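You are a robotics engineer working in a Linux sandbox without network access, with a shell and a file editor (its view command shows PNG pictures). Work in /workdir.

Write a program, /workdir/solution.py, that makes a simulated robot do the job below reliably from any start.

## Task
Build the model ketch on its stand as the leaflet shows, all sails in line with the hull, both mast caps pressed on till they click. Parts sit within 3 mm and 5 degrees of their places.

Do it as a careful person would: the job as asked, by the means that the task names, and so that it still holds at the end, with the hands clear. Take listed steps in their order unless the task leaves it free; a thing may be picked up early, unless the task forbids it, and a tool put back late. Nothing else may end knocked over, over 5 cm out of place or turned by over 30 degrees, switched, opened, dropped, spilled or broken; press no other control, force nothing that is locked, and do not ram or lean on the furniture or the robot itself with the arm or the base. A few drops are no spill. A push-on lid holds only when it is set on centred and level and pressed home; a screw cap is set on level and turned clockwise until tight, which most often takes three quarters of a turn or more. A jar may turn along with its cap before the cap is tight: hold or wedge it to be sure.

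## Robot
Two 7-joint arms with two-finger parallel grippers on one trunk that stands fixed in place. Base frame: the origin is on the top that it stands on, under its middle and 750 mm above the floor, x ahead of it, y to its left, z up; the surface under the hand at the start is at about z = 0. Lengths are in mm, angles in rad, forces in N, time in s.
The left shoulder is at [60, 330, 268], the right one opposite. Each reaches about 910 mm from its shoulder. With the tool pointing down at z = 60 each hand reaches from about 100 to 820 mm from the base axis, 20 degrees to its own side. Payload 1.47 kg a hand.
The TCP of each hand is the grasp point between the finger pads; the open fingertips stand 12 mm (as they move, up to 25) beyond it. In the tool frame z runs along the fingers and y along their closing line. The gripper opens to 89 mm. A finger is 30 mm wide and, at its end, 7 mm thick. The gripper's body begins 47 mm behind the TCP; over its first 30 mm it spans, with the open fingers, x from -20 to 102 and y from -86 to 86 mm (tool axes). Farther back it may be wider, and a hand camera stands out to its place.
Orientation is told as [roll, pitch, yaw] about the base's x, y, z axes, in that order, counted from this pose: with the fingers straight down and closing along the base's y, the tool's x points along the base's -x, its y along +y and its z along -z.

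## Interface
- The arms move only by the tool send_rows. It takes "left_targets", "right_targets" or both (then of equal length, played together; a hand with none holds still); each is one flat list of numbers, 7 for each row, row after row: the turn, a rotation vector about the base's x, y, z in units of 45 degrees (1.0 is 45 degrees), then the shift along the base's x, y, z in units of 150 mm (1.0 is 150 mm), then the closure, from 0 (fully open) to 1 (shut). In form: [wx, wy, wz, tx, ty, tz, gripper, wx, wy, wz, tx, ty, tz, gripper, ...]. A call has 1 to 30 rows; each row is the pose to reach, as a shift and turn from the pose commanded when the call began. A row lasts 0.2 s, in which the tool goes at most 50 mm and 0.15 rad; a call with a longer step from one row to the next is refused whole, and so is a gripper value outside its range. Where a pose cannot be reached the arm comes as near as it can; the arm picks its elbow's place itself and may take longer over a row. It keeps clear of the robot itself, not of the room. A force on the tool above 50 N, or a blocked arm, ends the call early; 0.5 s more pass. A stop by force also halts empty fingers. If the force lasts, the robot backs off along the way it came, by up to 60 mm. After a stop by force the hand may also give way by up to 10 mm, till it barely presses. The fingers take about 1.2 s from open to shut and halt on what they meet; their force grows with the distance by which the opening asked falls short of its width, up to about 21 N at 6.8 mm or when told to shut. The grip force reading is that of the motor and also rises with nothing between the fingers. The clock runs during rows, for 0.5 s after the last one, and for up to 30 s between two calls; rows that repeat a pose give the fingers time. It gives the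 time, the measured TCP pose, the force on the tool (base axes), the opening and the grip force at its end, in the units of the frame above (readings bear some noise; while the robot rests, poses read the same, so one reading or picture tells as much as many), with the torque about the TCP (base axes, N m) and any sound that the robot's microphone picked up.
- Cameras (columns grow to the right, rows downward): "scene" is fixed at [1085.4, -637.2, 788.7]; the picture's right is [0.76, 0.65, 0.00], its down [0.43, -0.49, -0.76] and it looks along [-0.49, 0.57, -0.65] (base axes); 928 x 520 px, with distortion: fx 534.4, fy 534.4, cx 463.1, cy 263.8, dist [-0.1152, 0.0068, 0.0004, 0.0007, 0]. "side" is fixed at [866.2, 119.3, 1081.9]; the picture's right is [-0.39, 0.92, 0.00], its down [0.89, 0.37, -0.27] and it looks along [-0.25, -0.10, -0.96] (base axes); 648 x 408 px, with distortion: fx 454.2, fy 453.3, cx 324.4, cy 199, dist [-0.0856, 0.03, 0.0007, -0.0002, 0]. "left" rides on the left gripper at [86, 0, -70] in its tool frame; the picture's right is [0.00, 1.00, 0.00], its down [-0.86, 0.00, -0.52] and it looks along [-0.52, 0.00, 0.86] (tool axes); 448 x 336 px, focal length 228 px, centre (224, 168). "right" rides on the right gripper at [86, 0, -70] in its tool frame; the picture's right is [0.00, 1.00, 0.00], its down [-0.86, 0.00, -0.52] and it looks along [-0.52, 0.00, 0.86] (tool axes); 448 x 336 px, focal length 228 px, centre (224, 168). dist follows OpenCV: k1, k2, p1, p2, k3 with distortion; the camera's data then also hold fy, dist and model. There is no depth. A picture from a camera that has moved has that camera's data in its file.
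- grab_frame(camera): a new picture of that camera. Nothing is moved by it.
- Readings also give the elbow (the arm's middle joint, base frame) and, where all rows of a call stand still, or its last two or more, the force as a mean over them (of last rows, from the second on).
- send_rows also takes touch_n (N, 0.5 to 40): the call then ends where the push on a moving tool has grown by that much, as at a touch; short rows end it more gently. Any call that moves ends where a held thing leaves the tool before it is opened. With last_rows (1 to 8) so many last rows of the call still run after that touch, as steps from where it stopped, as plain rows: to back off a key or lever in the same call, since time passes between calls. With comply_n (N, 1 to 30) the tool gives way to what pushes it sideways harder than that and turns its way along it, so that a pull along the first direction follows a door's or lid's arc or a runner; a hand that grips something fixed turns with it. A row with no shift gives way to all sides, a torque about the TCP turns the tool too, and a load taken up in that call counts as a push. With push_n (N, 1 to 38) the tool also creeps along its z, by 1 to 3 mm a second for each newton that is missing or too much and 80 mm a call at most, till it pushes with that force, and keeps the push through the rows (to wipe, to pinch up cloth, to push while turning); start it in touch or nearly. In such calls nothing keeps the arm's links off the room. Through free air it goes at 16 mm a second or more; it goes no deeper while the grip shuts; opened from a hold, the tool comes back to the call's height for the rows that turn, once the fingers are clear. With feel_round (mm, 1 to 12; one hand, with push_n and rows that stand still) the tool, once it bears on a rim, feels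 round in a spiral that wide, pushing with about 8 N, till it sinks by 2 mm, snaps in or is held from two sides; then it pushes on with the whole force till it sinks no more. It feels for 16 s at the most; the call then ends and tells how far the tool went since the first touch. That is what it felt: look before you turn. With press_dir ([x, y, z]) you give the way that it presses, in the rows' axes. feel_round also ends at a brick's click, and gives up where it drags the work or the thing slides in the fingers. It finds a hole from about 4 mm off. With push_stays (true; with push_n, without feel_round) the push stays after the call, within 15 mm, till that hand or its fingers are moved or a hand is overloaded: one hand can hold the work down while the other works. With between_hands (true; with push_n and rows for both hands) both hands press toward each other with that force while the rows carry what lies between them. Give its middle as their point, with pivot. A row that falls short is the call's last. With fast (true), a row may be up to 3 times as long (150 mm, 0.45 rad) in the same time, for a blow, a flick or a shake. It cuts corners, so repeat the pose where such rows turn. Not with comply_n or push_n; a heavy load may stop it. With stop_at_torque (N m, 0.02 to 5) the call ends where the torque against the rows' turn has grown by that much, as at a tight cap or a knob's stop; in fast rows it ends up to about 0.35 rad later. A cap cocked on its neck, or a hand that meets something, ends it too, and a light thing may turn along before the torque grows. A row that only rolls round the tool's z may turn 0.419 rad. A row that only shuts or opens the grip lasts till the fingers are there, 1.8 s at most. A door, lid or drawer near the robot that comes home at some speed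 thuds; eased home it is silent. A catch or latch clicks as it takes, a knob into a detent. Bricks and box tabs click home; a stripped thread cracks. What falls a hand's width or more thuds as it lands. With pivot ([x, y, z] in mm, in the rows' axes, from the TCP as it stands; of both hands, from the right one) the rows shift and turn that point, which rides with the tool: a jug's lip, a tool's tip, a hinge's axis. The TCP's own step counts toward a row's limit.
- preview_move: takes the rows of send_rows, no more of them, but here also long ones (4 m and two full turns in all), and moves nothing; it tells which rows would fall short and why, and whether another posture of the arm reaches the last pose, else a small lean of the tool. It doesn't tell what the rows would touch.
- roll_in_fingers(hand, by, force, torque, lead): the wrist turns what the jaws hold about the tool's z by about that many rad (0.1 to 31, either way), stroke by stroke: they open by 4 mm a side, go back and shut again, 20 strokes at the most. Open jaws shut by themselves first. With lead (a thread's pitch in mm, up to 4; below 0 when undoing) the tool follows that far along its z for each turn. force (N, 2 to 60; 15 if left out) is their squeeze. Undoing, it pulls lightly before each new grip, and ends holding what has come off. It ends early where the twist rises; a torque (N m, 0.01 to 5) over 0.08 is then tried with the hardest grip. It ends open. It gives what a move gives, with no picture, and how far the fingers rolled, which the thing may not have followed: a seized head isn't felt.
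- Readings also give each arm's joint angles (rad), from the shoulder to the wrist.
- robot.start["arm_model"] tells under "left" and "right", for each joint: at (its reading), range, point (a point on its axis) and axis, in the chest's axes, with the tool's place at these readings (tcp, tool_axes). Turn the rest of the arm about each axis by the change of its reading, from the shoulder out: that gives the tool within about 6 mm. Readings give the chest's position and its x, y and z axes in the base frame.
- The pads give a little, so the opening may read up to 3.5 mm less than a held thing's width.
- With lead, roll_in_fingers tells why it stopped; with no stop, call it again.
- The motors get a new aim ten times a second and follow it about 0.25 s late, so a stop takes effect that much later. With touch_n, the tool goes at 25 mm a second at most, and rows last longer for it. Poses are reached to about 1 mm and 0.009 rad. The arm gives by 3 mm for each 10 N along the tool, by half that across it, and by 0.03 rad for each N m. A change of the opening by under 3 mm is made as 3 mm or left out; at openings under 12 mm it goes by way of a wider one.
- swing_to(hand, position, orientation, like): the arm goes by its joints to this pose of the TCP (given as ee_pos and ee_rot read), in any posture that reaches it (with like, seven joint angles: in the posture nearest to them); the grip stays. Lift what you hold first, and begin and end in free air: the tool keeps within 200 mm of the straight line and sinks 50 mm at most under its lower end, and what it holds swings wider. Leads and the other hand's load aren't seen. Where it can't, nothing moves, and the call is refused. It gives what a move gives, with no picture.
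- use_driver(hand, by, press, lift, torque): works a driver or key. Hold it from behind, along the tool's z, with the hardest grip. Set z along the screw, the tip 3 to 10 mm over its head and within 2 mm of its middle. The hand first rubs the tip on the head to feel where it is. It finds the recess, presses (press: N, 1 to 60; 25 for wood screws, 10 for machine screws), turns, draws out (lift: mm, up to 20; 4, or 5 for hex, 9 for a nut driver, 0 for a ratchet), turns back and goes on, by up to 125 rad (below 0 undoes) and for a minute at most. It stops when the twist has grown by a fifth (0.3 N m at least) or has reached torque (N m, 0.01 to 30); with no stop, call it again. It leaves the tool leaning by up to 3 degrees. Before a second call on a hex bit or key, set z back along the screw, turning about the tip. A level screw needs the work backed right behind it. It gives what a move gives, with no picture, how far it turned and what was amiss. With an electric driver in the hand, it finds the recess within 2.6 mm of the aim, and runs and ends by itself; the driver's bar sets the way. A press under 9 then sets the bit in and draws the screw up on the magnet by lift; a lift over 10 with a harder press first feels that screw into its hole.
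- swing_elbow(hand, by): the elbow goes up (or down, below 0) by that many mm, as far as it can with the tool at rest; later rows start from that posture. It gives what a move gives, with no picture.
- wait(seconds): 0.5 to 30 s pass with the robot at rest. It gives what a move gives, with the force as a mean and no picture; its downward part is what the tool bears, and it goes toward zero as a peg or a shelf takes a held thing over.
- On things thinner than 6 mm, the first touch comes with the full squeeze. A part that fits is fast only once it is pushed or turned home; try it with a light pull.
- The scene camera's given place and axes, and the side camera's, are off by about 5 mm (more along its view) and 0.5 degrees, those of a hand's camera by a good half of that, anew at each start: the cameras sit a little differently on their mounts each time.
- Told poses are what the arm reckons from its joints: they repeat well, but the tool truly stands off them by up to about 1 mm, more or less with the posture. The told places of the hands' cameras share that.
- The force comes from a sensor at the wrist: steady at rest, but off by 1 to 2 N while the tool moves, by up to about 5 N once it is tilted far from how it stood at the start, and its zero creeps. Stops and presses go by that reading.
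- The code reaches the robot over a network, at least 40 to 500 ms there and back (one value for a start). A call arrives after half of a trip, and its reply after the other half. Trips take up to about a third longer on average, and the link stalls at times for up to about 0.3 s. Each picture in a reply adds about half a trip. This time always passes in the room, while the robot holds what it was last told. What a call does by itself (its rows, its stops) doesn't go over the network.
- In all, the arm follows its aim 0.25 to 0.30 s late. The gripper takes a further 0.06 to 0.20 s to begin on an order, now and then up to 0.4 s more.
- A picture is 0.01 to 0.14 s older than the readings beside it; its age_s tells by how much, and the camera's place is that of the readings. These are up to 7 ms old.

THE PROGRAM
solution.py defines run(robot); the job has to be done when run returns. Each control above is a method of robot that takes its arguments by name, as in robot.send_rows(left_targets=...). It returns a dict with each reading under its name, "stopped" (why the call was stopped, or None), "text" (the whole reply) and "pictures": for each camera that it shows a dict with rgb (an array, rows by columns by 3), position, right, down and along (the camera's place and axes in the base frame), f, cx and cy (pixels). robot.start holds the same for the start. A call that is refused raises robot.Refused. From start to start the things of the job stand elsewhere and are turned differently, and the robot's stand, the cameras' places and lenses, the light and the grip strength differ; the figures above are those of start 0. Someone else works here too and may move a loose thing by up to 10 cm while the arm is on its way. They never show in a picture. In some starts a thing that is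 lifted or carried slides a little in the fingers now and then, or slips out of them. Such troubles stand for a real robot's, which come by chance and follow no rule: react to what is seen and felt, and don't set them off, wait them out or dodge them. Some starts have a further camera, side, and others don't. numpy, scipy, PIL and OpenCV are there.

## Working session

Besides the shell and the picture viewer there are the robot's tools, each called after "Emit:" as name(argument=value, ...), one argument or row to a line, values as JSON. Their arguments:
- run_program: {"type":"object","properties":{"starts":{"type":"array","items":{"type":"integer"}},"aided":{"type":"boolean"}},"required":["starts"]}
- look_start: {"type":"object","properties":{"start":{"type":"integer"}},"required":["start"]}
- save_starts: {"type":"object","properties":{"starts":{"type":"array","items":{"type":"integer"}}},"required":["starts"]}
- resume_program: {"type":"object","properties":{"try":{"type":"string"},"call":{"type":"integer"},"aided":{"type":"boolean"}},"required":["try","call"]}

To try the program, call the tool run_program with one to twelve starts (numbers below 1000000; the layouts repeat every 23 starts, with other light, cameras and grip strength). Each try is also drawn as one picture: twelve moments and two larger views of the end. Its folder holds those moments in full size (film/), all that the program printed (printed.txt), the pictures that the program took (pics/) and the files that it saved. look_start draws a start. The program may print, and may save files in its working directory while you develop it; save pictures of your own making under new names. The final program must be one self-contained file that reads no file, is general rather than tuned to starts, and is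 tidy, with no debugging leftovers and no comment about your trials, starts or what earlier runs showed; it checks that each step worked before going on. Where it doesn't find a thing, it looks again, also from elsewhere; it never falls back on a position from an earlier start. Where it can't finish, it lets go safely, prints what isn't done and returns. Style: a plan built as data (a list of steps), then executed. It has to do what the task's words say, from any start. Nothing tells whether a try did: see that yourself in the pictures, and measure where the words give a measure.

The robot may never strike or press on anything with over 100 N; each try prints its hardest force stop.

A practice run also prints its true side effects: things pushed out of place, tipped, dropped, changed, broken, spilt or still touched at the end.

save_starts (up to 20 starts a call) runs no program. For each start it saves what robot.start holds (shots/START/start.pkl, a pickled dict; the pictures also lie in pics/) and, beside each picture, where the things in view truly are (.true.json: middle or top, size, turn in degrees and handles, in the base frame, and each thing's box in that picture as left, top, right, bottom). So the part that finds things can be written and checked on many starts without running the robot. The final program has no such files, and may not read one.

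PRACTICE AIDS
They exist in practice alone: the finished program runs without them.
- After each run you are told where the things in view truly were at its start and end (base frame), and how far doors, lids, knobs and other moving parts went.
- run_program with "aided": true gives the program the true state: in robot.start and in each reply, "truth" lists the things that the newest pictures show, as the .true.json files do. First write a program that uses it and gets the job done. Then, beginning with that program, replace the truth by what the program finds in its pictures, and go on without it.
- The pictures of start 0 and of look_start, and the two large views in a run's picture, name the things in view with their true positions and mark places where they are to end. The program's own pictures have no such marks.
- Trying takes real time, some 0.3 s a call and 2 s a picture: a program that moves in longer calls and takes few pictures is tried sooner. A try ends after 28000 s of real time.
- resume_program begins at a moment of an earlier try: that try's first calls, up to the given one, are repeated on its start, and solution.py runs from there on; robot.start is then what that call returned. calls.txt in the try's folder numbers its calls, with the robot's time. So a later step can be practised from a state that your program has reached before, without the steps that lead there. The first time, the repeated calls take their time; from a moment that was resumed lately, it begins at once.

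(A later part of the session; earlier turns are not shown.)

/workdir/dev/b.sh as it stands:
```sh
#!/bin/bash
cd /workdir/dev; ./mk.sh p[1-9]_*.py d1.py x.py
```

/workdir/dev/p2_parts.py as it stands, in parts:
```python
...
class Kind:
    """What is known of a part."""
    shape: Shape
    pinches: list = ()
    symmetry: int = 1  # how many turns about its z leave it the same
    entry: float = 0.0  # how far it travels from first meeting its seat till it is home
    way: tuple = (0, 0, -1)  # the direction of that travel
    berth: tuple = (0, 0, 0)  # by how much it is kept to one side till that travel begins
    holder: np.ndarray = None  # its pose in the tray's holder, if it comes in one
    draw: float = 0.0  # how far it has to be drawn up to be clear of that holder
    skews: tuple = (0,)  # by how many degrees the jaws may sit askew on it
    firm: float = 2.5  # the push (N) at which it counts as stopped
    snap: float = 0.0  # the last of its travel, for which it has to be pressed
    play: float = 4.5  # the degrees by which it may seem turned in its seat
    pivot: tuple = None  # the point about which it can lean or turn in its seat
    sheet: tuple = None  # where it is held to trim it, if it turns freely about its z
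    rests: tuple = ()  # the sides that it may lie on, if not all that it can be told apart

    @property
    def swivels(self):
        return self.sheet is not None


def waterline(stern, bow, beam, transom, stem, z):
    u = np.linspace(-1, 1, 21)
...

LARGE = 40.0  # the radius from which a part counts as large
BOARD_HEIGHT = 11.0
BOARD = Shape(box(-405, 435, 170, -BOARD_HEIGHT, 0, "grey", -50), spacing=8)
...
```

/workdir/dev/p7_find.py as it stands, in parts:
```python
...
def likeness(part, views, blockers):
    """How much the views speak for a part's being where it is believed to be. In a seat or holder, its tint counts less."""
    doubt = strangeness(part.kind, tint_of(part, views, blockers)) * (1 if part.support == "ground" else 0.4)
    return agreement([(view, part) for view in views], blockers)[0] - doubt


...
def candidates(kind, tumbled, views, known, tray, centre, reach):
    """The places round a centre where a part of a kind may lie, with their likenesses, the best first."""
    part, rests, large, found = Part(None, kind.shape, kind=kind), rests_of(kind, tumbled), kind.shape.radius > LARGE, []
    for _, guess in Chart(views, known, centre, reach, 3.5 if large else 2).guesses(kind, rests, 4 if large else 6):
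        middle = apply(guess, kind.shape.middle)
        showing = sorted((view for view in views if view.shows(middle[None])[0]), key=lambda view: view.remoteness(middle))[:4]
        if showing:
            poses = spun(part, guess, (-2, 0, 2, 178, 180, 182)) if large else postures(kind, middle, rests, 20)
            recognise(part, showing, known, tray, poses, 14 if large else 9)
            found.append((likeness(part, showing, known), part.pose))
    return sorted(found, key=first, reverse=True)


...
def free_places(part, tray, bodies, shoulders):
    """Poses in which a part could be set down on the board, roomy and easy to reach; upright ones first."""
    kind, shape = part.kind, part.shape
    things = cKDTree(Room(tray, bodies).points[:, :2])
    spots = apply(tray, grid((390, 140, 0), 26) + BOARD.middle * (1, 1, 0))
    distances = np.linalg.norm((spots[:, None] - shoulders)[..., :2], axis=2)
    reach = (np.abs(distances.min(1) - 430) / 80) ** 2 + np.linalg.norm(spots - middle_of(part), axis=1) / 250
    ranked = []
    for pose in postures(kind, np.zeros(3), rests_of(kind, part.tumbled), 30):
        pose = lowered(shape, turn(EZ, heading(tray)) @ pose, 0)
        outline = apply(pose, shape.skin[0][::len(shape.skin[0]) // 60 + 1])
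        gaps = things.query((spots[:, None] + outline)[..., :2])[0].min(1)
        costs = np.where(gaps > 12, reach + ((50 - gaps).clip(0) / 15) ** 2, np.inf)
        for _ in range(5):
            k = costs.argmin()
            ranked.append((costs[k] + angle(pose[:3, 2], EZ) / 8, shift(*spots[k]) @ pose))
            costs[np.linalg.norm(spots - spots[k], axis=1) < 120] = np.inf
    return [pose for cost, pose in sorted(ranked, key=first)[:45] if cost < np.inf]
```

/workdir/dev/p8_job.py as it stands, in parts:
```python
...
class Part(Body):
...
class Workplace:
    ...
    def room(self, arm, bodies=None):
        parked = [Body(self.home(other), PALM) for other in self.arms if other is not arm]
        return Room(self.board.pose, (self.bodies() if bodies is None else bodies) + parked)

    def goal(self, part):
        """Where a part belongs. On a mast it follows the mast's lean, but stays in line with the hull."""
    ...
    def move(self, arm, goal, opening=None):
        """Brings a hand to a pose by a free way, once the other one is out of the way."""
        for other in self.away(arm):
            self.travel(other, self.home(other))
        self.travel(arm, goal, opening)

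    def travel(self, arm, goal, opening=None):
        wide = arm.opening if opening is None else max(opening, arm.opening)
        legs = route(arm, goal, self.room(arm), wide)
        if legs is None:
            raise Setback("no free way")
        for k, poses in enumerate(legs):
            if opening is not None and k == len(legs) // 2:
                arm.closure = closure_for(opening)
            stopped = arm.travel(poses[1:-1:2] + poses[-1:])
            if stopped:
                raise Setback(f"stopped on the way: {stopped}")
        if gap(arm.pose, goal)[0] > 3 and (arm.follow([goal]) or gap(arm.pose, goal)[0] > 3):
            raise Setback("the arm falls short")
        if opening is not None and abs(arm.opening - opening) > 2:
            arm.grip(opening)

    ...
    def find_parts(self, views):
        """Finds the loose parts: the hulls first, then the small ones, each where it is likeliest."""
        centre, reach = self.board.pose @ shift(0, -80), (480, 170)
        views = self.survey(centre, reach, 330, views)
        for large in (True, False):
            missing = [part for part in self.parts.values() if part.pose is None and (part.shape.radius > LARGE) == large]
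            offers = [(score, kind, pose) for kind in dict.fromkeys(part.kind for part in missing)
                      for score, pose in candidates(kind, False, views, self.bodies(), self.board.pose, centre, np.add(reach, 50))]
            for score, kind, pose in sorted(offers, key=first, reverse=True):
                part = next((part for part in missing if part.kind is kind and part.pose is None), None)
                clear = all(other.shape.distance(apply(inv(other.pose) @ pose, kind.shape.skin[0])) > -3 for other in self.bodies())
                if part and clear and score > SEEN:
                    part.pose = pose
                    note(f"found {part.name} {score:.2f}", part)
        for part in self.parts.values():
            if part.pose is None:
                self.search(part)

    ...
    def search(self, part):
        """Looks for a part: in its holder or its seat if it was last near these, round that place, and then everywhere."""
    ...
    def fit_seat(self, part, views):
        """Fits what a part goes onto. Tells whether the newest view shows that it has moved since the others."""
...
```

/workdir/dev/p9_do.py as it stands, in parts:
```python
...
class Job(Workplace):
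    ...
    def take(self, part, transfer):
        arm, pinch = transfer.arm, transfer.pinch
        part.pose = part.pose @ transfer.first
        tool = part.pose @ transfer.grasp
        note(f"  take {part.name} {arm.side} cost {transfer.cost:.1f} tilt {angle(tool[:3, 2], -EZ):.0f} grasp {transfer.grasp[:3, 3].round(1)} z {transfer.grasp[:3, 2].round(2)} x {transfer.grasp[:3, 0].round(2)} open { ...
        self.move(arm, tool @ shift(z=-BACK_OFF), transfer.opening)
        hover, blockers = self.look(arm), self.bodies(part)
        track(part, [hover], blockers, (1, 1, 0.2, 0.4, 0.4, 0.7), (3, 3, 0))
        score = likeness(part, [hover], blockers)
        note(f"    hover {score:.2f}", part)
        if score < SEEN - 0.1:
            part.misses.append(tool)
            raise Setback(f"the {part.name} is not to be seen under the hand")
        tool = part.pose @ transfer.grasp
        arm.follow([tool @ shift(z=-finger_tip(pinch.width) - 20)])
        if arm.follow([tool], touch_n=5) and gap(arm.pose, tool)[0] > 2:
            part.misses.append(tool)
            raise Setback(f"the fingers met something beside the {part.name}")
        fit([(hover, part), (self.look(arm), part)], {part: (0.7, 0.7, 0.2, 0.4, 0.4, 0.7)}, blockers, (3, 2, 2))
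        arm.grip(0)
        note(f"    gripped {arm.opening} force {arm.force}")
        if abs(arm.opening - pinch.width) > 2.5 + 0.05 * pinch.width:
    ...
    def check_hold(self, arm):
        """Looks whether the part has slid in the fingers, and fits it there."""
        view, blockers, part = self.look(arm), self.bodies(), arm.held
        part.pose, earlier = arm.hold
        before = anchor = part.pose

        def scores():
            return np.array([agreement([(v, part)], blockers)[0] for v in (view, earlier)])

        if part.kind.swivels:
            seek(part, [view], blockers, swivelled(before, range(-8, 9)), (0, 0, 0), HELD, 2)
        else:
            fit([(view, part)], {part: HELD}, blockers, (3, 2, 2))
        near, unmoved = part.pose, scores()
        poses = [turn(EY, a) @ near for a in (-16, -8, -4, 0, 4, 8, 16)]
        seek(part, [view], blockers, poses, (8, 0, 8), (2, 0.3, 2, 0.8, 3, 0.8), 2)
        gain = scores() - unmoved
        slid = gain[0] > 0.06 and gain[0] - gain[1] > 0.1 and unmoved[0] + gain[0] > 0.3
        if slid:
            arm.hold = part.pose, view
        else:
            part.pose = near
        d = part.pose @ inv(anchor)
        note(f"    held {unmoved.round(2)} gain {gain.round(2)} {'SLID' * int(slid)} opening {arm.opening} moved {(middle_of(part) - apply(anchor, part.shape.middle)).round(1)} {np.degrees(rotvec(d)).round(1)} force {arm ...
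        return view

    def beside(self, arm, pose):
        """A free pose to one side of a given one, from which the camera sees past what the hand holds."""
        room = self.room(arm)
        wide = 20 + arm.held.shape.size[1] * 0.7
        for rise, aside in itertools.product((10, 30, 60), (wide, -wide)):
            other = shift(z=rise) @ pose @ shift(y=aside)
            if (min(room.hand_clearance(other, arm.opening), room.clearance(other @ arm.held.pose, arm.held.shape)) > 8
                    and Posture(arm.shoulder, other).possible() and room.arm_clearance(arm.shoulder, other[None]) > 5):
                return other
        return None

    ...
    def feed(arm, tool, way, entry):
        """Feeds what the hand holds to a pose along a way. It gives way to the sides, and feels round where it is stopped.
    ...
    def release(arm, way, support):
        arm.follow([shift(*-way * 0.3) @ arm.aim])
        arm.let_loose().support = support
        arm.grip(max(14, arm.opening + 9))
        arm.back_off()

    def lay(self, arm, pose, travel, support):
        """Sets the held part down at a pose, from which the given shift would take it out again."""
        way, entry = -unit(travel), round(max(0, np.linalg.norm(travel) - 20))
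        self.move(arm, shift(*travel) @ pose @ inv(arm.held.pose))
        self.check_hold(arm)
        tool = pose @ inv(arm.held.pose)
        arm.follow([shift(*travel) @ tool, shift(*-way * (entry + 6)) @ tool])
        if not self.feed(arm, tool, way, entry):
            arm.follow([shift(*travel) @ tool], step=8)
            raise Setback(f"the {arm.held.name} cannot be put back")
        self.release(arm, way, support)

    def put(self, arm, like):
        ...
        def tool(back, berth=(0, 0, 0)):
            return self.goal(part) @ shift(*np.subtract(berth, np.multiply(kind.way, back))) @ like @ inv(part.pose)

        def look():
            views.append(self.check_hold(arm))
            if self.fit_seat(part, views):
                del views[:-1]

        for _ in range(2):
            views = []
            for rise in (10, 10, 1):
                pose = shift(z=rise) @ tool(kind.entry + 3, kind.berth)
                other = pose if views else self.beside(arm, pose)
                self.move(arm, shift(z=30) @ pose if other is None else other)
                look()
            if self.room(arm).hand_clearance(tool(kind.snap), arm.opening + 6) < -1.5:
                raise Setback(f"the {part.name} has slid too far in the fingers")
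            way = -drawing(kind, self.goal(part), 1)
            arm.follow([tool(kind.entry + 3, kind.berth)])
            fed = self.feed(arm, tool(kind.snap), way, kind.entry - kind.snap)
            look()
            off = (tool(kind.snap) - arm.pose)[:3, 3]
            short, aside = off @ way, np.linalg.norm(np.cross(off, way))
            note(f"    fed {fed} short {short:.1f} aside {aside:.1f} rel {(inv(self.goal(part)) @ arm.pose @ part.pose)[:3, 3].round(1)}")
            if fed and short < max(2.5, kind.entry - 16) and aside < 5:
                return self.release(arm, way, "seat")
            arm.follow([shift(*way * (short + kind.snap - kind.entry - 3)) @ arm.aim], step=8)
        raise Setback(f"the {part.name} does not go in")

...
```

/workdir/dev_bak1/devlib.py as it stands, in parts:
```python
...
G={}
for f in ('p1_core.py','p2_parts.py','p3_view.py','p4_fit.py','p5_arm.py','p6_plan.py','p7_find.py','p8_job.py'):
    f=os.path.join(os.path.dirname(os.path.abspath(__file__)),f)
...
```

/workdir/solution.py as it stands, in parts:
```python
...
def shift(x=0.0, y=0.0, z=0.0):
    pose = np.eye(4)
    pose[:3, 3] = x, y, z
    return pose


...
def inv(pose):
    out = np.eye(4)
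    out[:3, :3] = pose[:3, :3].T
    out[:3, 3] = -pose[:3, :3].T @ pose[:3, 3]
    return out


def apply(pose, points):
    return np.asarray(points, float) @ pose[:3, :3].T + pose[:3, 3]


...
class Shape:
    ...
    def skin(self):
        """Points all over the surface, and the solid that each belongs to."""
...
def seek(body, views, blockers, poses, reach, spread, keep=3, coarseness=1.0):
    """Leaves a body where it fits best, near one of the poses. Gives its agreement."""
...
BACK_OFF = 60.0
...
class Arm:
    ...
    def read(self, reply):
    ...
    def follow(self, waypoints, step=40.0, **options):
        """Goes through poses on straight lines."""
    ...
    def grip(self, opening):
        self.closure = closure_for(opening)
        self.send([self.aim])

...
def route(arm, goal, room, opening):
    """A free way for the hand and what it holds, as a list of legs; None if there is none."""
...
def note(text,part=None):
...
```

View /workdir/v/a.png

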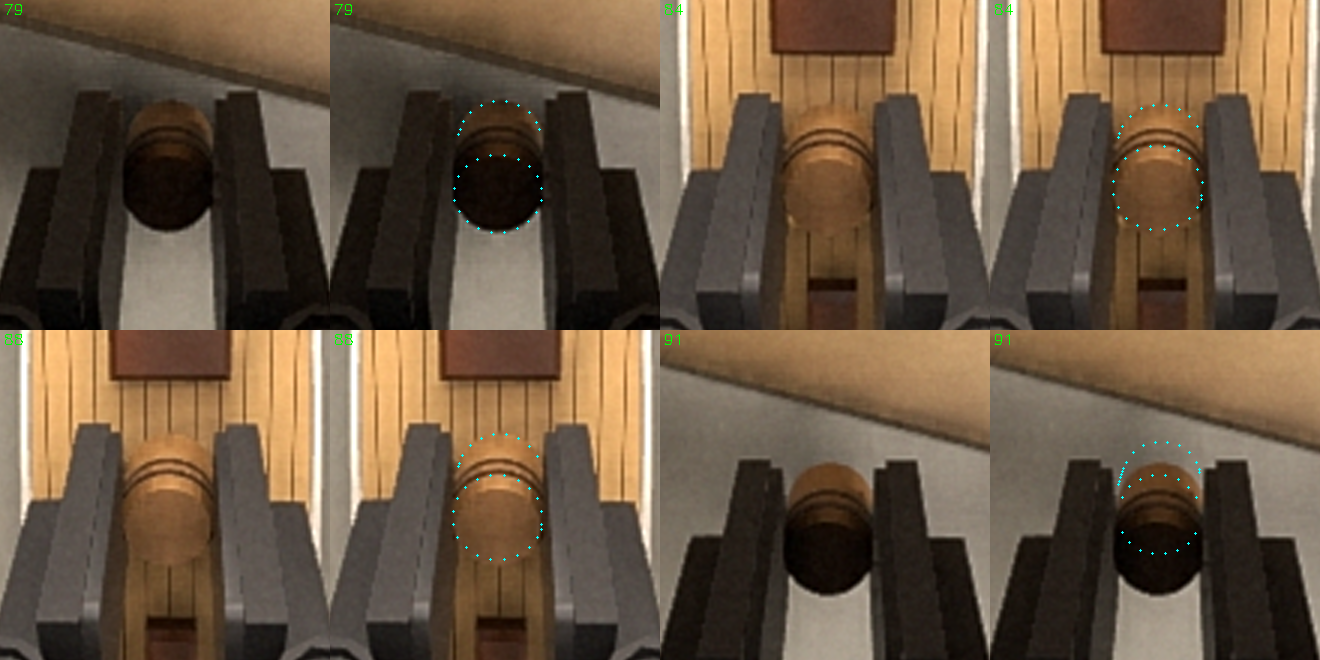

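```bash
cd /workdir/dev
cat > sub.py <<'E'
def sub(f,a,b,n=1):
    s=open(f).read();assert s.count(a)>=1,(f,a);open(f,'w').write(s.replace(a,b) if n==0 else s.replace(a,b,n))
E
python - <<'E'
from sub import sub
sub('p2_parts.py','''    @property
    def swivels(self):''','''    @property
    def large(self):
        return self.shape.radius > 40

    @property
    def swivels(self):''')
sub('p2_parts.py','''LARGE = 40.0  # the radius from which a part counts as large
''','')
sub('p7_find.py','kind.shape.radius > LARGE','kind.large',0)
sub('p8_job.py','(part.shape.radius > LARGE) == large','part.kind.large == large')
sub('p7_find.py','''        outline = apply(pose, shape.skin[0][::len(shape.skin[0]) // 60 + 1])
        gaps = things.query((spots[:, None] + outline)[..., :2])[0].min(1)
        costs = np.where(gaps > 12,''','''        shadow = np.unique(np.round(apply(pose, shape.skin[0])[:, :2] / 10), axis=0) * 10
        gaps = things.query(spots[:, None, :2] + shadow, distance_upper_bound=50)[0].min(1)
        costs = np.where(gaps > 16,''')
sub('p7_find.py','''In a seat or holder, its tint counts less."""''','''Its tint counts fully only if it stands loose."""''')
sub('p7_find.py','(1 if part.support == "ground" else 0.4)','(1 if part.support == "ground" and not part.tumbled else 0.4)')
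sub('p7_find.py','Part(None, kind.shape, kind=kind)','Part(None, kind.shape, kind=kind, tumbled=tumbled)')
sub('p8_job.py','''        wide = arm.opening if opening is None else max(opening, arm.opening)
        legs = route(arm, goal, self.room(arm), wide)
''','''        if opening is not None and opening < arm.opening - 2:
            arm.grip(opening)
        legs = route(arm, goal, self.room(arm), arm.opening if opening is None else opening)
''')
sub('p9_do.py','''        self.move(arm, tool @ shift(z=-BACK_OFF), transfer.opening)
''','''        part.misses.append(tool)
        self.move(arm, tool @ shift(z=-BACK_OFF), transfer.opening)
''')
sub('p9_do.py','''            part.misses.append(tool)
            raise''','''            raise''',0)
sub('p9_do.py','''        seek(part, [view], blockers, poses, (8, 0, 8), (2, 0.3, 2, 0.8, 3, 0.8), 2)
        gain = scores() - unmoved
        slid = gain[0] > 0.06 and gain[0] - gain[1] > 0.1 and unmoved[0] + gain[0] > 0.3''','''        sideways = part.kind.large  # of a small part, one view does not tell how far off it is
        seek(part, [view], blockers, poses, (8 * sideways, 0, 8), (0.3 + 2 * sideways, 0.3, 2, 0.8, 3, 0.8), 2)
        gain = scores() - unmoved
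        slid = gain[0] > 0.1 and gain[0] - gain[1] > 0.22 and unmoved[0] + gain[0] > 0.3''')
sub('p9_do.py','''        def look():
            views.append(self.check_hold(arm))
            if self.fit_seat(part, views):
                del views[:-1]

        for _ in range(2):
            views = []
            for rise in (10, 10, 1):
                pose = shift(z=rise) @ tool(kind.entry + 3, kind.berth)
                other = pose if views else self.beside(arm, pose)
                self.move(arm, shift(z=30) @ pose if other is None else other)
                look()
''','''        def hover(rise):
            return shift(z=rise) @ tool(kind.entry + 3, kind.berth)

        def look():
            views.append(self.check_hold(arm))
            if self.fit_seat(part, views):
                del views[:-1]

        def shortfall():
            return (tool(kind.snap) - arm.pose)[:3, 3] @ way

        for _ in range(2):
            views = []
            self.move(arm, self.beside(arm, hover(10)))
            look()
            self.move(arm, hover(10))
            look()
            arm.follow([hover(10), hover(1)])
            look()
''')
sub('p9_do.py','''            arm.follow([tool(kind.entry + 3, kind.berth)])
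            fed = self.feed(arm, tool(kind.snap), way, kind.entry - kind.snap)
            look()
            off = (tool(kind.snap) - arm.pose)[:3, 3]
            short, aside = off @ way, np.linalg.norm(np.cross(off, way))
            note(f"    fed {fed} short {short:.1f} aside {aside:.1f} rel {(inv(self.goal(part)) @ arm.pose @ part.pose)[:3, 3].round(1)}")
            if fed and short < max(2.5, kind.entry - 16) and aside < 5:
                return self.release(arm, way, "seat")
            arm.follow([shift(*way * (short + kind.snap - kind.entry - 3)) @ arm.aim], step=8)
''','''            arm.follow([hover(0)])
            fed, caught = self.feed(arm, tool(kind.snap), way, kind.entry - kind.snap), max(2.5, kind.entry - (16 if kind.large else 3))
            if shortfall() > caught:
                look()
            note(f"    fed {fed} short {shortfall():.1f} rel {(inv(self.goal(part)) @ arm.pose @ part.pose)[:3, 3].round(1)}")
            if shortfall() <= caught:
                return self.release(arm, way, "seat")
            arm.follow([shift(*way * (shortfall() + kind.snap - kind.entry - 3)) @ arm.aim], step=8)
''')
sub('p9_do.py','''        """A free pose to one side of a given one, from''','''        """A free pose to one side of a given one, or else above it, from''')
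sub('p9_do.py','''                return other
        return None''','''                return other
        return shift(z=30) @ pose''')
sub('p9_do.py','''        if not self.feed(arm, tool, way, entry):
''','''        if not self.feed(arm, tool, way, entry):
''')
sub('p9_do.py','''        arm.follow([shift(*travel) @ tool, shift(*-way * (entry + 6)) @ tool])
''','''        arm.follow([shift(*travel) @ tool, shift(*-way * (entry + 12)) @ tool])
''')
E
grep -n LARGE p*.py; ./b.sh; python -c "import ast;ast.parse(open('../solution.py').read())"; python -m pyflakes ../solution.py 2>&1 | head
```

```text
python3.13: No module named pyflakes
```

Emit:
run_program(
  starts=[0,3,8,12,6],
  aided=true,
)

```text
start 0: the program ran to its end; ended at 2408 s after 1527 calls; force stops 4, the hardest at 67 N; side effects: none; picture: runs/028_start0/film.png
truly, at the start (base frame, mm): red lower hull middle [675.0, -280.0, 28.0], turned 90.0 degrees; blue upper hull middle [706.0, 162.0, 34.0], turned 100.0 degrees; rudder middle [600.0, -402.0, 49.0], turned 90.0 degrees; bowsprit middle [600.0, 259.0, 25.0], turned -90.0 degrees; deck cabin middle [590.0, -490.0, 15.0], turned 164.0 degrees; lifebuoy middle [646.0, -59.0, 15.0], turned -24.0 degrees; water cask middle [595.0, -200.0, 21.0], turned -97.0 degrees; dinghy middle [542.0, 157.0, 19.0], turned -85.0 degrees; fore hatch middle [581.0, -249.0, 18.0], turned 116.0 degrees; long mast middle [525.0, 345.0, 109.0], turned 90.0 degrees; short mast middle [525.0, -445.0, 71.0], turned 90.0 degrees; large sail middle [410.0, -346.0, 75.0], turned 90.0 degrees; topsail middle [410.0, 306.0, 42.0], turned 90.0 degrees; small sail middle [495.0, -349.0, 63.0], turned 90.0 degrees; foresail middle [490.0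, 238.0, 84.0], turned 90.0 degrees; mast cap middle [708.0, -43.0, 18.0], turned -34.0 degrees
truly, at the end (base frame, mm): red lower hull middle [514.0, -61.0, 54.0], turned 72.0 degrees; blue upper hull middle [517.0, -59.0, 84.0], turned 72.0 degrees; rudder middle [469.0, -202.0, 88.0], turned 72.0 degrees; bowsprit middle [567.0, 96.0, 72.0], turned -146.0 degrees; deck cabin middle [497.0, -122.0, 103.0], turned -108.0 degrees; lifebuoy middle [498.0, -120.0, 112.0], turned 127.0 degrees; water cask middle [507.0, -91.0, 96.0], turned -52.0 degrees; dinghy middle [519.0, -51.0, 90.0], turned -108.0 degrees; fore hatch middle [539.0, 8.0, 83.0], turned -108.0 degrees; long mast middle [541.0, -12.0, 176.0], turned 86.0 degrees; short mast middle [492.0, -150.0, 151.0], turned -138.0 degrees; large sail middle [573.0, -64.0, 166.0], turned 122.0 degrees; topsail middle [577.0, 14.0, 223.0], turned -141.0 degrees; small sail middle [409.0, -115.0, 20.0], turned 134.0 degrees; foresail middle [565.0, 69.0, 144.0], turned 72.0 degrees; mast cap middle [499.0, -145.0, 208.0], turned 31.0 degrees
[1468 t1925 c1232 v212] SETBACK the mizzen cap did not click home
[1588 t2051 c1305 v225] SETBACK the mizzen cap does not sit right
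[1698 t2226 c1419 v246] SETBACK the mizzen cap does not sit right
[1838 t2375 c1511 v259] SETBACK the mizzen cap does not sit right
[1843 t2385 c1515 v259] SETBACK stopped on the way: stopped in row 8 (right hand): the force on the tool passe
[1849 t2389 c1517 v259] SETBACK stopped on the way: stopped in row 4 (right hand): the force on the tool passe
[1855 t2393 c1519 v259] SETBACK stopped on the way: stopped in row 3 (right hand): the force on the tool passe
Stopped: stopped on the way: stopped in row 3 (right hand): the force on the tool passed its limit at 51 N (the readings are from

start 3: the program ran to its end; ended at 2194 s after 1673 calls; force stops 0; side effects: none; picture: runs/028_start3/film.png
truly, at the start (base frame, mm): red lower hull middle [725.0, -380.0, 28.0], turned 90.0 degrees; blue upper hull middle [760.0, 197.0, 34.0], turned 88.0 degrees; rudder middle [650.0, -502.0, 49.0], turned 90.0 degrees; bowsprit middle [650.0, 159.0, 25.0], turned -92.0 degrees; deck cabin middle [604.0, -370.0, 25.0], turned -78.0 degrees; lifebuoy middle [722.0, -202.0, 15.0], turned 163.0 degrees; water cask middle [756.0, -64.0, 21.0], turned 1.0 degrees; dinghy middle [761.0, -136.0, 19.0], turned 165.0 degrees; fore hatch middle [675.0, -154.0, 18.0], turned -110.0 degrees; long mast middle [575.0, 245.0, 109.0], turned 90.0 degrees; short mast middle [575.0, -545.0, 71.0], turned 90.0 degrees; large sail middle [460.0, -446.0, 75.0], turned 90.0 degrees; topsail middle [460.0, 206.0, 42.0], turned 90.0 degrees; small sail middle [545.0, -449.0, 63.0], turned 90.0 degrees; foresail middle [540.0, 138.0, 84.0], turned 90.0 degrees; mast cap middle [689.0, 51.0, 18.0], turned -27.0 degrees
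truly, at the end (base frame, mm): red lower hull middle [550.0, -157.0, 58.0], turned 90.0 degrees; blue upper hull middle [550.0, -157.0, 88.0], turned 91.0 degrees; rudder middle [551.0, -308.0, 78.0], turned 91.0 degrees; bowsprit middle [549.0, 5.0, 91.0], turned -151.0 degrees; deck cabin middle [550.0, -224.0, 101.0], turned -89.0 degrees; lifebuoy middle [550.0, -223.0, 111.0], turned -1.0 degrees; water cask middle [551.0, -191.0, 97.0], turned -115.0 degrees; dinghy middle [550.0, -150.0, 95.0], turned -89.0 degrees; fore hatch middle [549.0, -87.0, 94.0], turned 90.0 degrees; long mast middle [550.0, -115.0, 185.0], turned 87.0 degrees; short mast middle [551.0, -259.0, 147.0], turned 88.0 degrees; large sail middle [554.0, -175.0, 174.0], turned 94.0 degrees; topsail middle [555.0, -155.0, 236.0], turned 97.0 degrees; small sail middle [550.0, -297.0, 162.0], turned 90.0 degrees; foresail middle [548.0, -26.0, 160.0], turned 91.0 degrees; mast cap middle [550.0, -260.0, 204.0], turned -173.0 degrees
[1157 t1403 c1066 v192] SETBACK the foresail does not sit right
[1299 t1607 c1224 v210] SETBACK the mizzen cap did not click home
[1373 t1700 c1296 v215] SETBACK the mizzen cap did not click home
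[1447 t1794 c1368 v220] SETBACK the mizzen cap did not click home
[1527 t1886 c1440 v225] SETBACK the mizzen cap did not click home
[1605 t1980 c1512 v230] SETBACK the mizzen cap did not click home
[1680 t2073 c1584 v235] SETBACK the mizzen cap did not click home
[1755 t2166 c1656 v240] SETBACK the mizzen cap did not click home
Stopped: the mizzen cap did not click home. Not done: press mizzen cap, fit main cap, press main cap, check rudder, check bowsprit

start 8: the program ran to its end; ended at 2262 s after 1683 calls; force stops 1, the hardest at 50 N; side effects: none; picture: runs/028_start8/film.png
truly, at the start (base frame, mm): red lower hull middle [625.0, -330.0, 28.0], turned 90.0 degrees; blue upper hull middle [683.0, 77.0, 31.0], turned -92.0 degrees; rudder middle [550.0, -452.0, 49.0], turned 90.0 degrees; bowsprit middle [550.0, 209.0, 25.0], turned -75.0 degrees; deck cabin middle [527.0, -306.0, 25.0], turned -30.0 degrees; lifebuoy middle [644.0, -146.0, 15.0], turned -29.0 degrees; water cask middle [484.0, -243.0, 21.0], turned -105.0 degrees; dinghy middle [596.0, 120.0, 19.0], turned 56.0 degrees; fore hatch middle [474.0, 63.0, 18.0], turned 113.0 degrees; long mast middle [475.0, 295.0, 109.0], turned 90.0 degrees; short mast middle [475.0, -495.0, 71.0], turned 90.0 degrees; large sail middle [360.0, -396.0, 75.0], turned 90.0 degrees; topsail middle [360.0, 256.0, 42.0], turned 90.0 degrees; small sail middle [445.0, -399.0, 63.0], turned 90.0 degrees; foresail middle [440.0, 188.0, 84.0], turned 90.0 degrees; mast cap middle [540.0, -208.0, 18.0], turned -34.0 degrees
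truly, at the end (base frame, mm): red lower hull middle [450.0, -108.0, 58.0], turned 90.0 degrees; blue upper hull middle [450.0, -108.0, 88.0], turned 90.0 degrees; rudder middle [451.0, -258.0, 78.0], turned 90.0 degrees; bowsprit middle [449.0, 55.0, 91.0], turned -151.0 degrees; deck cabin middle [451.0, -175.0, 101.0], turned -90.0 degrees; lifebuoy middle [452.0, -175.0, 111.0], turned 154.0 degrees; water cask middle [451.0, -142.0, 97.0], turned -28.0 degrees; dinghy middle [451.0, -100.0, 95.0], turned 90.0 degrees; fore hatch middle [450.0, -37.0, 94.0], turned 0.0 degrees; long mast middle [451.0, -65.0, 185.0], turned 98.0 degrees; short mast middle [401.0, -351.0, 17.0], turned -54.0 degrees; large sail middle [480.0, -119.0, 175.0], turned 118.0 degrees; topsail middle [462.0, -104.0, 236.0], turned 104.0 degrees; small sail middle [394.0, -308.0, 15.0], turned -53.0 degrees; foresail middle [447.0, 24.0, 160.0], turned 90.0 degrees; mast cap middle [447.0, -316.0, 18.0], turned 126.0 degrees
[691 t618 c411 v71] SETBACK the fingers met something beside the cask
[1446 t1642 c1214 v208] SETBACK the mizzen cap did not click home
[1529 t1737 c1289 v213] SETBACK the mizzen cap did not click home
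[1608 t1833 c1365 v218] SETBACK the mizzen cap did not click home
[1683 t1932 c1442 v223] SETBACK the mizzen cap did not click home
[1759 t2028 c1517 v228] SETBACK the mizzen cap did not click home
[1838 t2126 c1595 v233] SETBACK the mizzen cap did not click home
[1936 t2235 c1666 v246] SETBACK the mizzen cap does not sit right
Stopped: the mizzen cap does not sit right. Not done: press mizzen cap, fit main cap, press main cap, check rudder, check bowsprit

start 12: the program ran to its end; ended at 1312 s after 868 calls; force stops 0; side effects: none; picture: runs/028_start12/film.png
truly, at the start (base frame, mm): red lower hull middle [675.0, -280.0, 28.0], turned 90.0 degrees; blue upper hull middle [675.0, 180.0, 34.0], turned 90.0 degrees; rudder middle [600.0, -402.0, 49.0], turned 90.0 degrees; bowsprit middle [600.0, 259.0, 25.0], turned -78.0 degrees; deck cabin middle [458.0, -437.0, 25.0], turned -26.0 degrees; lifebuoy middle [686.0, -42.0, 15.0], turned 169.0 degrees; water cask middle [571.0, -27.0, 21.0], turned 109.0 degrees; dinghy middle [730.0, -67.0, 13.0], turned 93.0 degrees; fore hatch middle [570.0, -122.0, 18.0], turned -10.0 degrees; long mast middle [525.0, 345.0, 109.0], turned 90.0 degrees; short mast middle [525.0, -445.0, 71.0], turned 90.0 degrees; large sail middle [410.0, -346.0, 75.0], turned 90.0 degrees; topsail middle [410.0, 306.0, 42.0], turned 90.0 degrees; small sail middle [495.0, -349.0, 63.0], turned 90.0 degrees; foresail middle [490.0, 238.0, 84.0], turned 90.0 degrees; mast cap middle [568.0, 151.0, 18.0], turned 29.0 degrees
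truly, at the end (base frame, mm): red lower hull middle [500.0, -60.0, 58.0], turned 90.0 degrees; blue upper hull middle [500.0, -60.0, 88.0], turned 90.0 degrees; rudder middle [500.0, -211.0, 78.0], turned 90.0 degrees; bowsprit middle [500.0, 102.0, 91.0], turned -145.0 degrees; deck cabin middle [474.0, -286.0, 25.0], turned -117.0 degrees; lifebuoy middle [686.0, -42.0, 15.0], turned 168.0 degrees; water cask middle [500.0, -94.0, 97.0], turned 22.0 degrees; dinghy middle [501.0, -52.0, 95.0], turned -90.0 degrees; fore hatch middle [501.0, 11.0, 94.0], turned 90.0 degrees; long mast middle [525.0, 345.0, 109.0], turned 90.0 degrees; short mast middle [525.0, -445.0, 71.0], turned 90.0 degrees; large sail middle [410.0, -346.0, 75.0], turned 90.0 degrees; topsail middle [410.0, 306.0, 41.0], turned 90.0 degrees; small sail middle [495.0, -349.0, 62.0], turned 90.0 degrees; foresail middle [490.0, 239.0, 84.0], turned 90.0 degrees; mast cap middle [445.0, 131.0, 18.0], turned -40.0 degrees
[812 t878 c662 v114] SETBACK the cabin slipped out
[860 t934 c697 v122] SETBACK no grasp serves for the cabin
[917 t1003 c728 v128] SETBACK no grasp serves for the cabin
[972 t1071 c759 v134] SETBACK no grasp serves for the cabin
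[1029 t1139 c790 v140] SETBACK no grasp serves for the cabin
[1090 t1210 c821 v146] SETBACK no grasp serves for the cabin
[1150 t1282 c854 v152] SETBACK no grasp serves for the cabin
Stopped: no grasp serves for the cabin. Not done: fit cabin, fit lifebuoy, fit short mast, fit long mast, fit small sail, fit larg

start 6: the program ran to its end; ended at 2360 s after 1767 calls; force stops 0; side effects: none; picture: runs/028_start6/film.png
truly, at the start (base frame, mm): red lower hull middle [625.0, -330.0, 28.0], turned 90.0 degrees; blue upper hull middle [659.0, 64.0, 34.0], turned -89.0 degrees; rudder middle [550.0, -452.0, 49.0], turned 90.0 degrees; bowsprit middle [550.0, 209.0, 25.0], turned -87.0 degrees; deck cabin middle [437.0, -512.0, 25.0], turned 92.0 degrees; lifebuoy middle [481.0, -263.0, 15.0], turned 64.0 degrees; water cask middle [694.0, -272.0, 8.0], turned -92.0 degrees; dinghy middle [684.0, -155.0, 15.0], turned 1.0 degrees; fore hatch middle [538.0, -120.0, 18.0], turned -167.0 degrees; long mast middle [475.0, 295.0, 109.0], turned 90.0 degrees; short mast middle [475.0, -495.0, 71.0], turned 90.0 degrees; large sail middle [360.0, -396.0, 75.0], turned 90.0 degrees; topsail middle [360.0, 256.0, 42.0], turned 90.0 degrees; small sail middle [445.0, -399.0, 63.0], turned 90.0 degrees; foresail middle [440.0, 188.0, 84.0], turned 90.0 degrees; mast cap middle [571.0, -50.0, 18.0], turned 148.0 degrees
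truly, at the end (base frame, mm): red lower hull middle [450.0, -107.0, 58.0], turned 90.0 degrees; blue upper hull middle [450.0, -107.0, 88.0], turned 91.0 degrees; rudder middle [452.0, -258.0, 78.0], turned 91.0 degrees; bowsprit middle [449.0, 55.0, 91.0], turned -152.0 degrees; deck cabin middle [451.0, -174.0, 101.0], turned -89.0 degrees; lifebuoy middle [451.0, -173.0, 111.0], turned -10.0 degrees; water cask middle [450.0, -141.0, 97.0], turned 171.0 degrees; dinghy middle [450.0, -99.0, 95.0], turned 91.0 degrees; fore hatch middle [450.0, -37.0, 94.0], turned 91.0 degrees; long mast middle [450.0, -65.0, 185.0], turned 91.0 degrees; short mast middle [451.0, -209.0, 147.0], turned 92.0 degrees; large sail middle [450.0, -125.0, 175.0], turned 91.0 degrees; topsail middle [450.0, -105.0, 236.0], turned 91.0 degrees; small sail middle [445.0, -247.0, 162.0], turned 81.0 degrees; foresail middle [449.0, 24.0, 160.0], turned 91.0 degrees; mast cap middle [451.0, -210.0, 204.0], turned 135.0 degrees
[1459 t1749 c1289 v218] SETBACK the mizzen cap did not click home
[1540 t1847 c1366 v223] SETBACK the mizzen cap did not click home
[1613 t1944 c1443 v228] SETBACK the mizzen cap did not click home
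[1683 t2039 c1517 v233] SETBACK the mizzen cap did not click home
[1760 t2134 c1593 v238] SETBACK the mizzen cap did not click home
[1836 t2231 c1670 v243] SETBACK the mizzen cap did not click home
[1915 t2327 c1746 v248] SETBACK the mizzen cap did not click home
Stopped: the mizzen cap did not click home. Not done: press mizzen cap, fit main cap, press main cap, check rudder, check bowsprit
```

```bash
cd /workdir; ls; ls dev; wc -l dev/p*.py
```

```text
__pycache__
all_truth.txt
dev
dev_bak1
pics
runs
shots
solution.py
start0
v
b.sh
d1.py
devlib.py
dims.pkl
e1.py
e2.py
e3.py
e4.py
e5.py
e6.py
geo.py
kin0.py
lib0.py
m1.py
m10.py
m11.py
m12.py
m13.py
m14.py
m15.py
m16.py
m17.py
m18.py
m19.py
m2.py
m20.py
m21.py
m22.py
m23.py
m24.py
m25.py
m3.py
m4.py
m5.py
m6.py
m7.py
m8.py
m9.py
meas.py
mk.sh
mount1.pkl
mount7.pkl
mounts13.pkl
mounts8.pkl
o1.txt
o2.txt
old_p2.py
p1_core.py
p2_parts.py
p3_view.py
p4_fit.py
p5_arm.py
p6_plan.py
p7_find.py
p8_job.py
p9_do.py
poses.pkl
show.py
showlog.py
sub.py
t1.py
t10.py
t11.py
t12.py
t13.py
t14.py
t15.py
t16.py
t17.py
t18.py
t19.py
t2.py
t20.py
t21.py
t22.py
t23.py
t24.py
t25.py
t26.py
t27.py
t28.py
t29.py
t3.py
t4.py
t5.py
t6.py
t7.py
t7lib.py
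t8.py
t9.py
tile.py
x.py
   235 dev/p1_core.py
   186 dev/p2_parts.py
   175 dev/p3_view.py
   110 dev/p4_fit.py
   152 dev/p5_arm.py
   267 dev/p6_plan.py
   217 dev/p7_find.py
   365 dev/p8_job.py
   399 dev/p9_do.py
  2106 total
```

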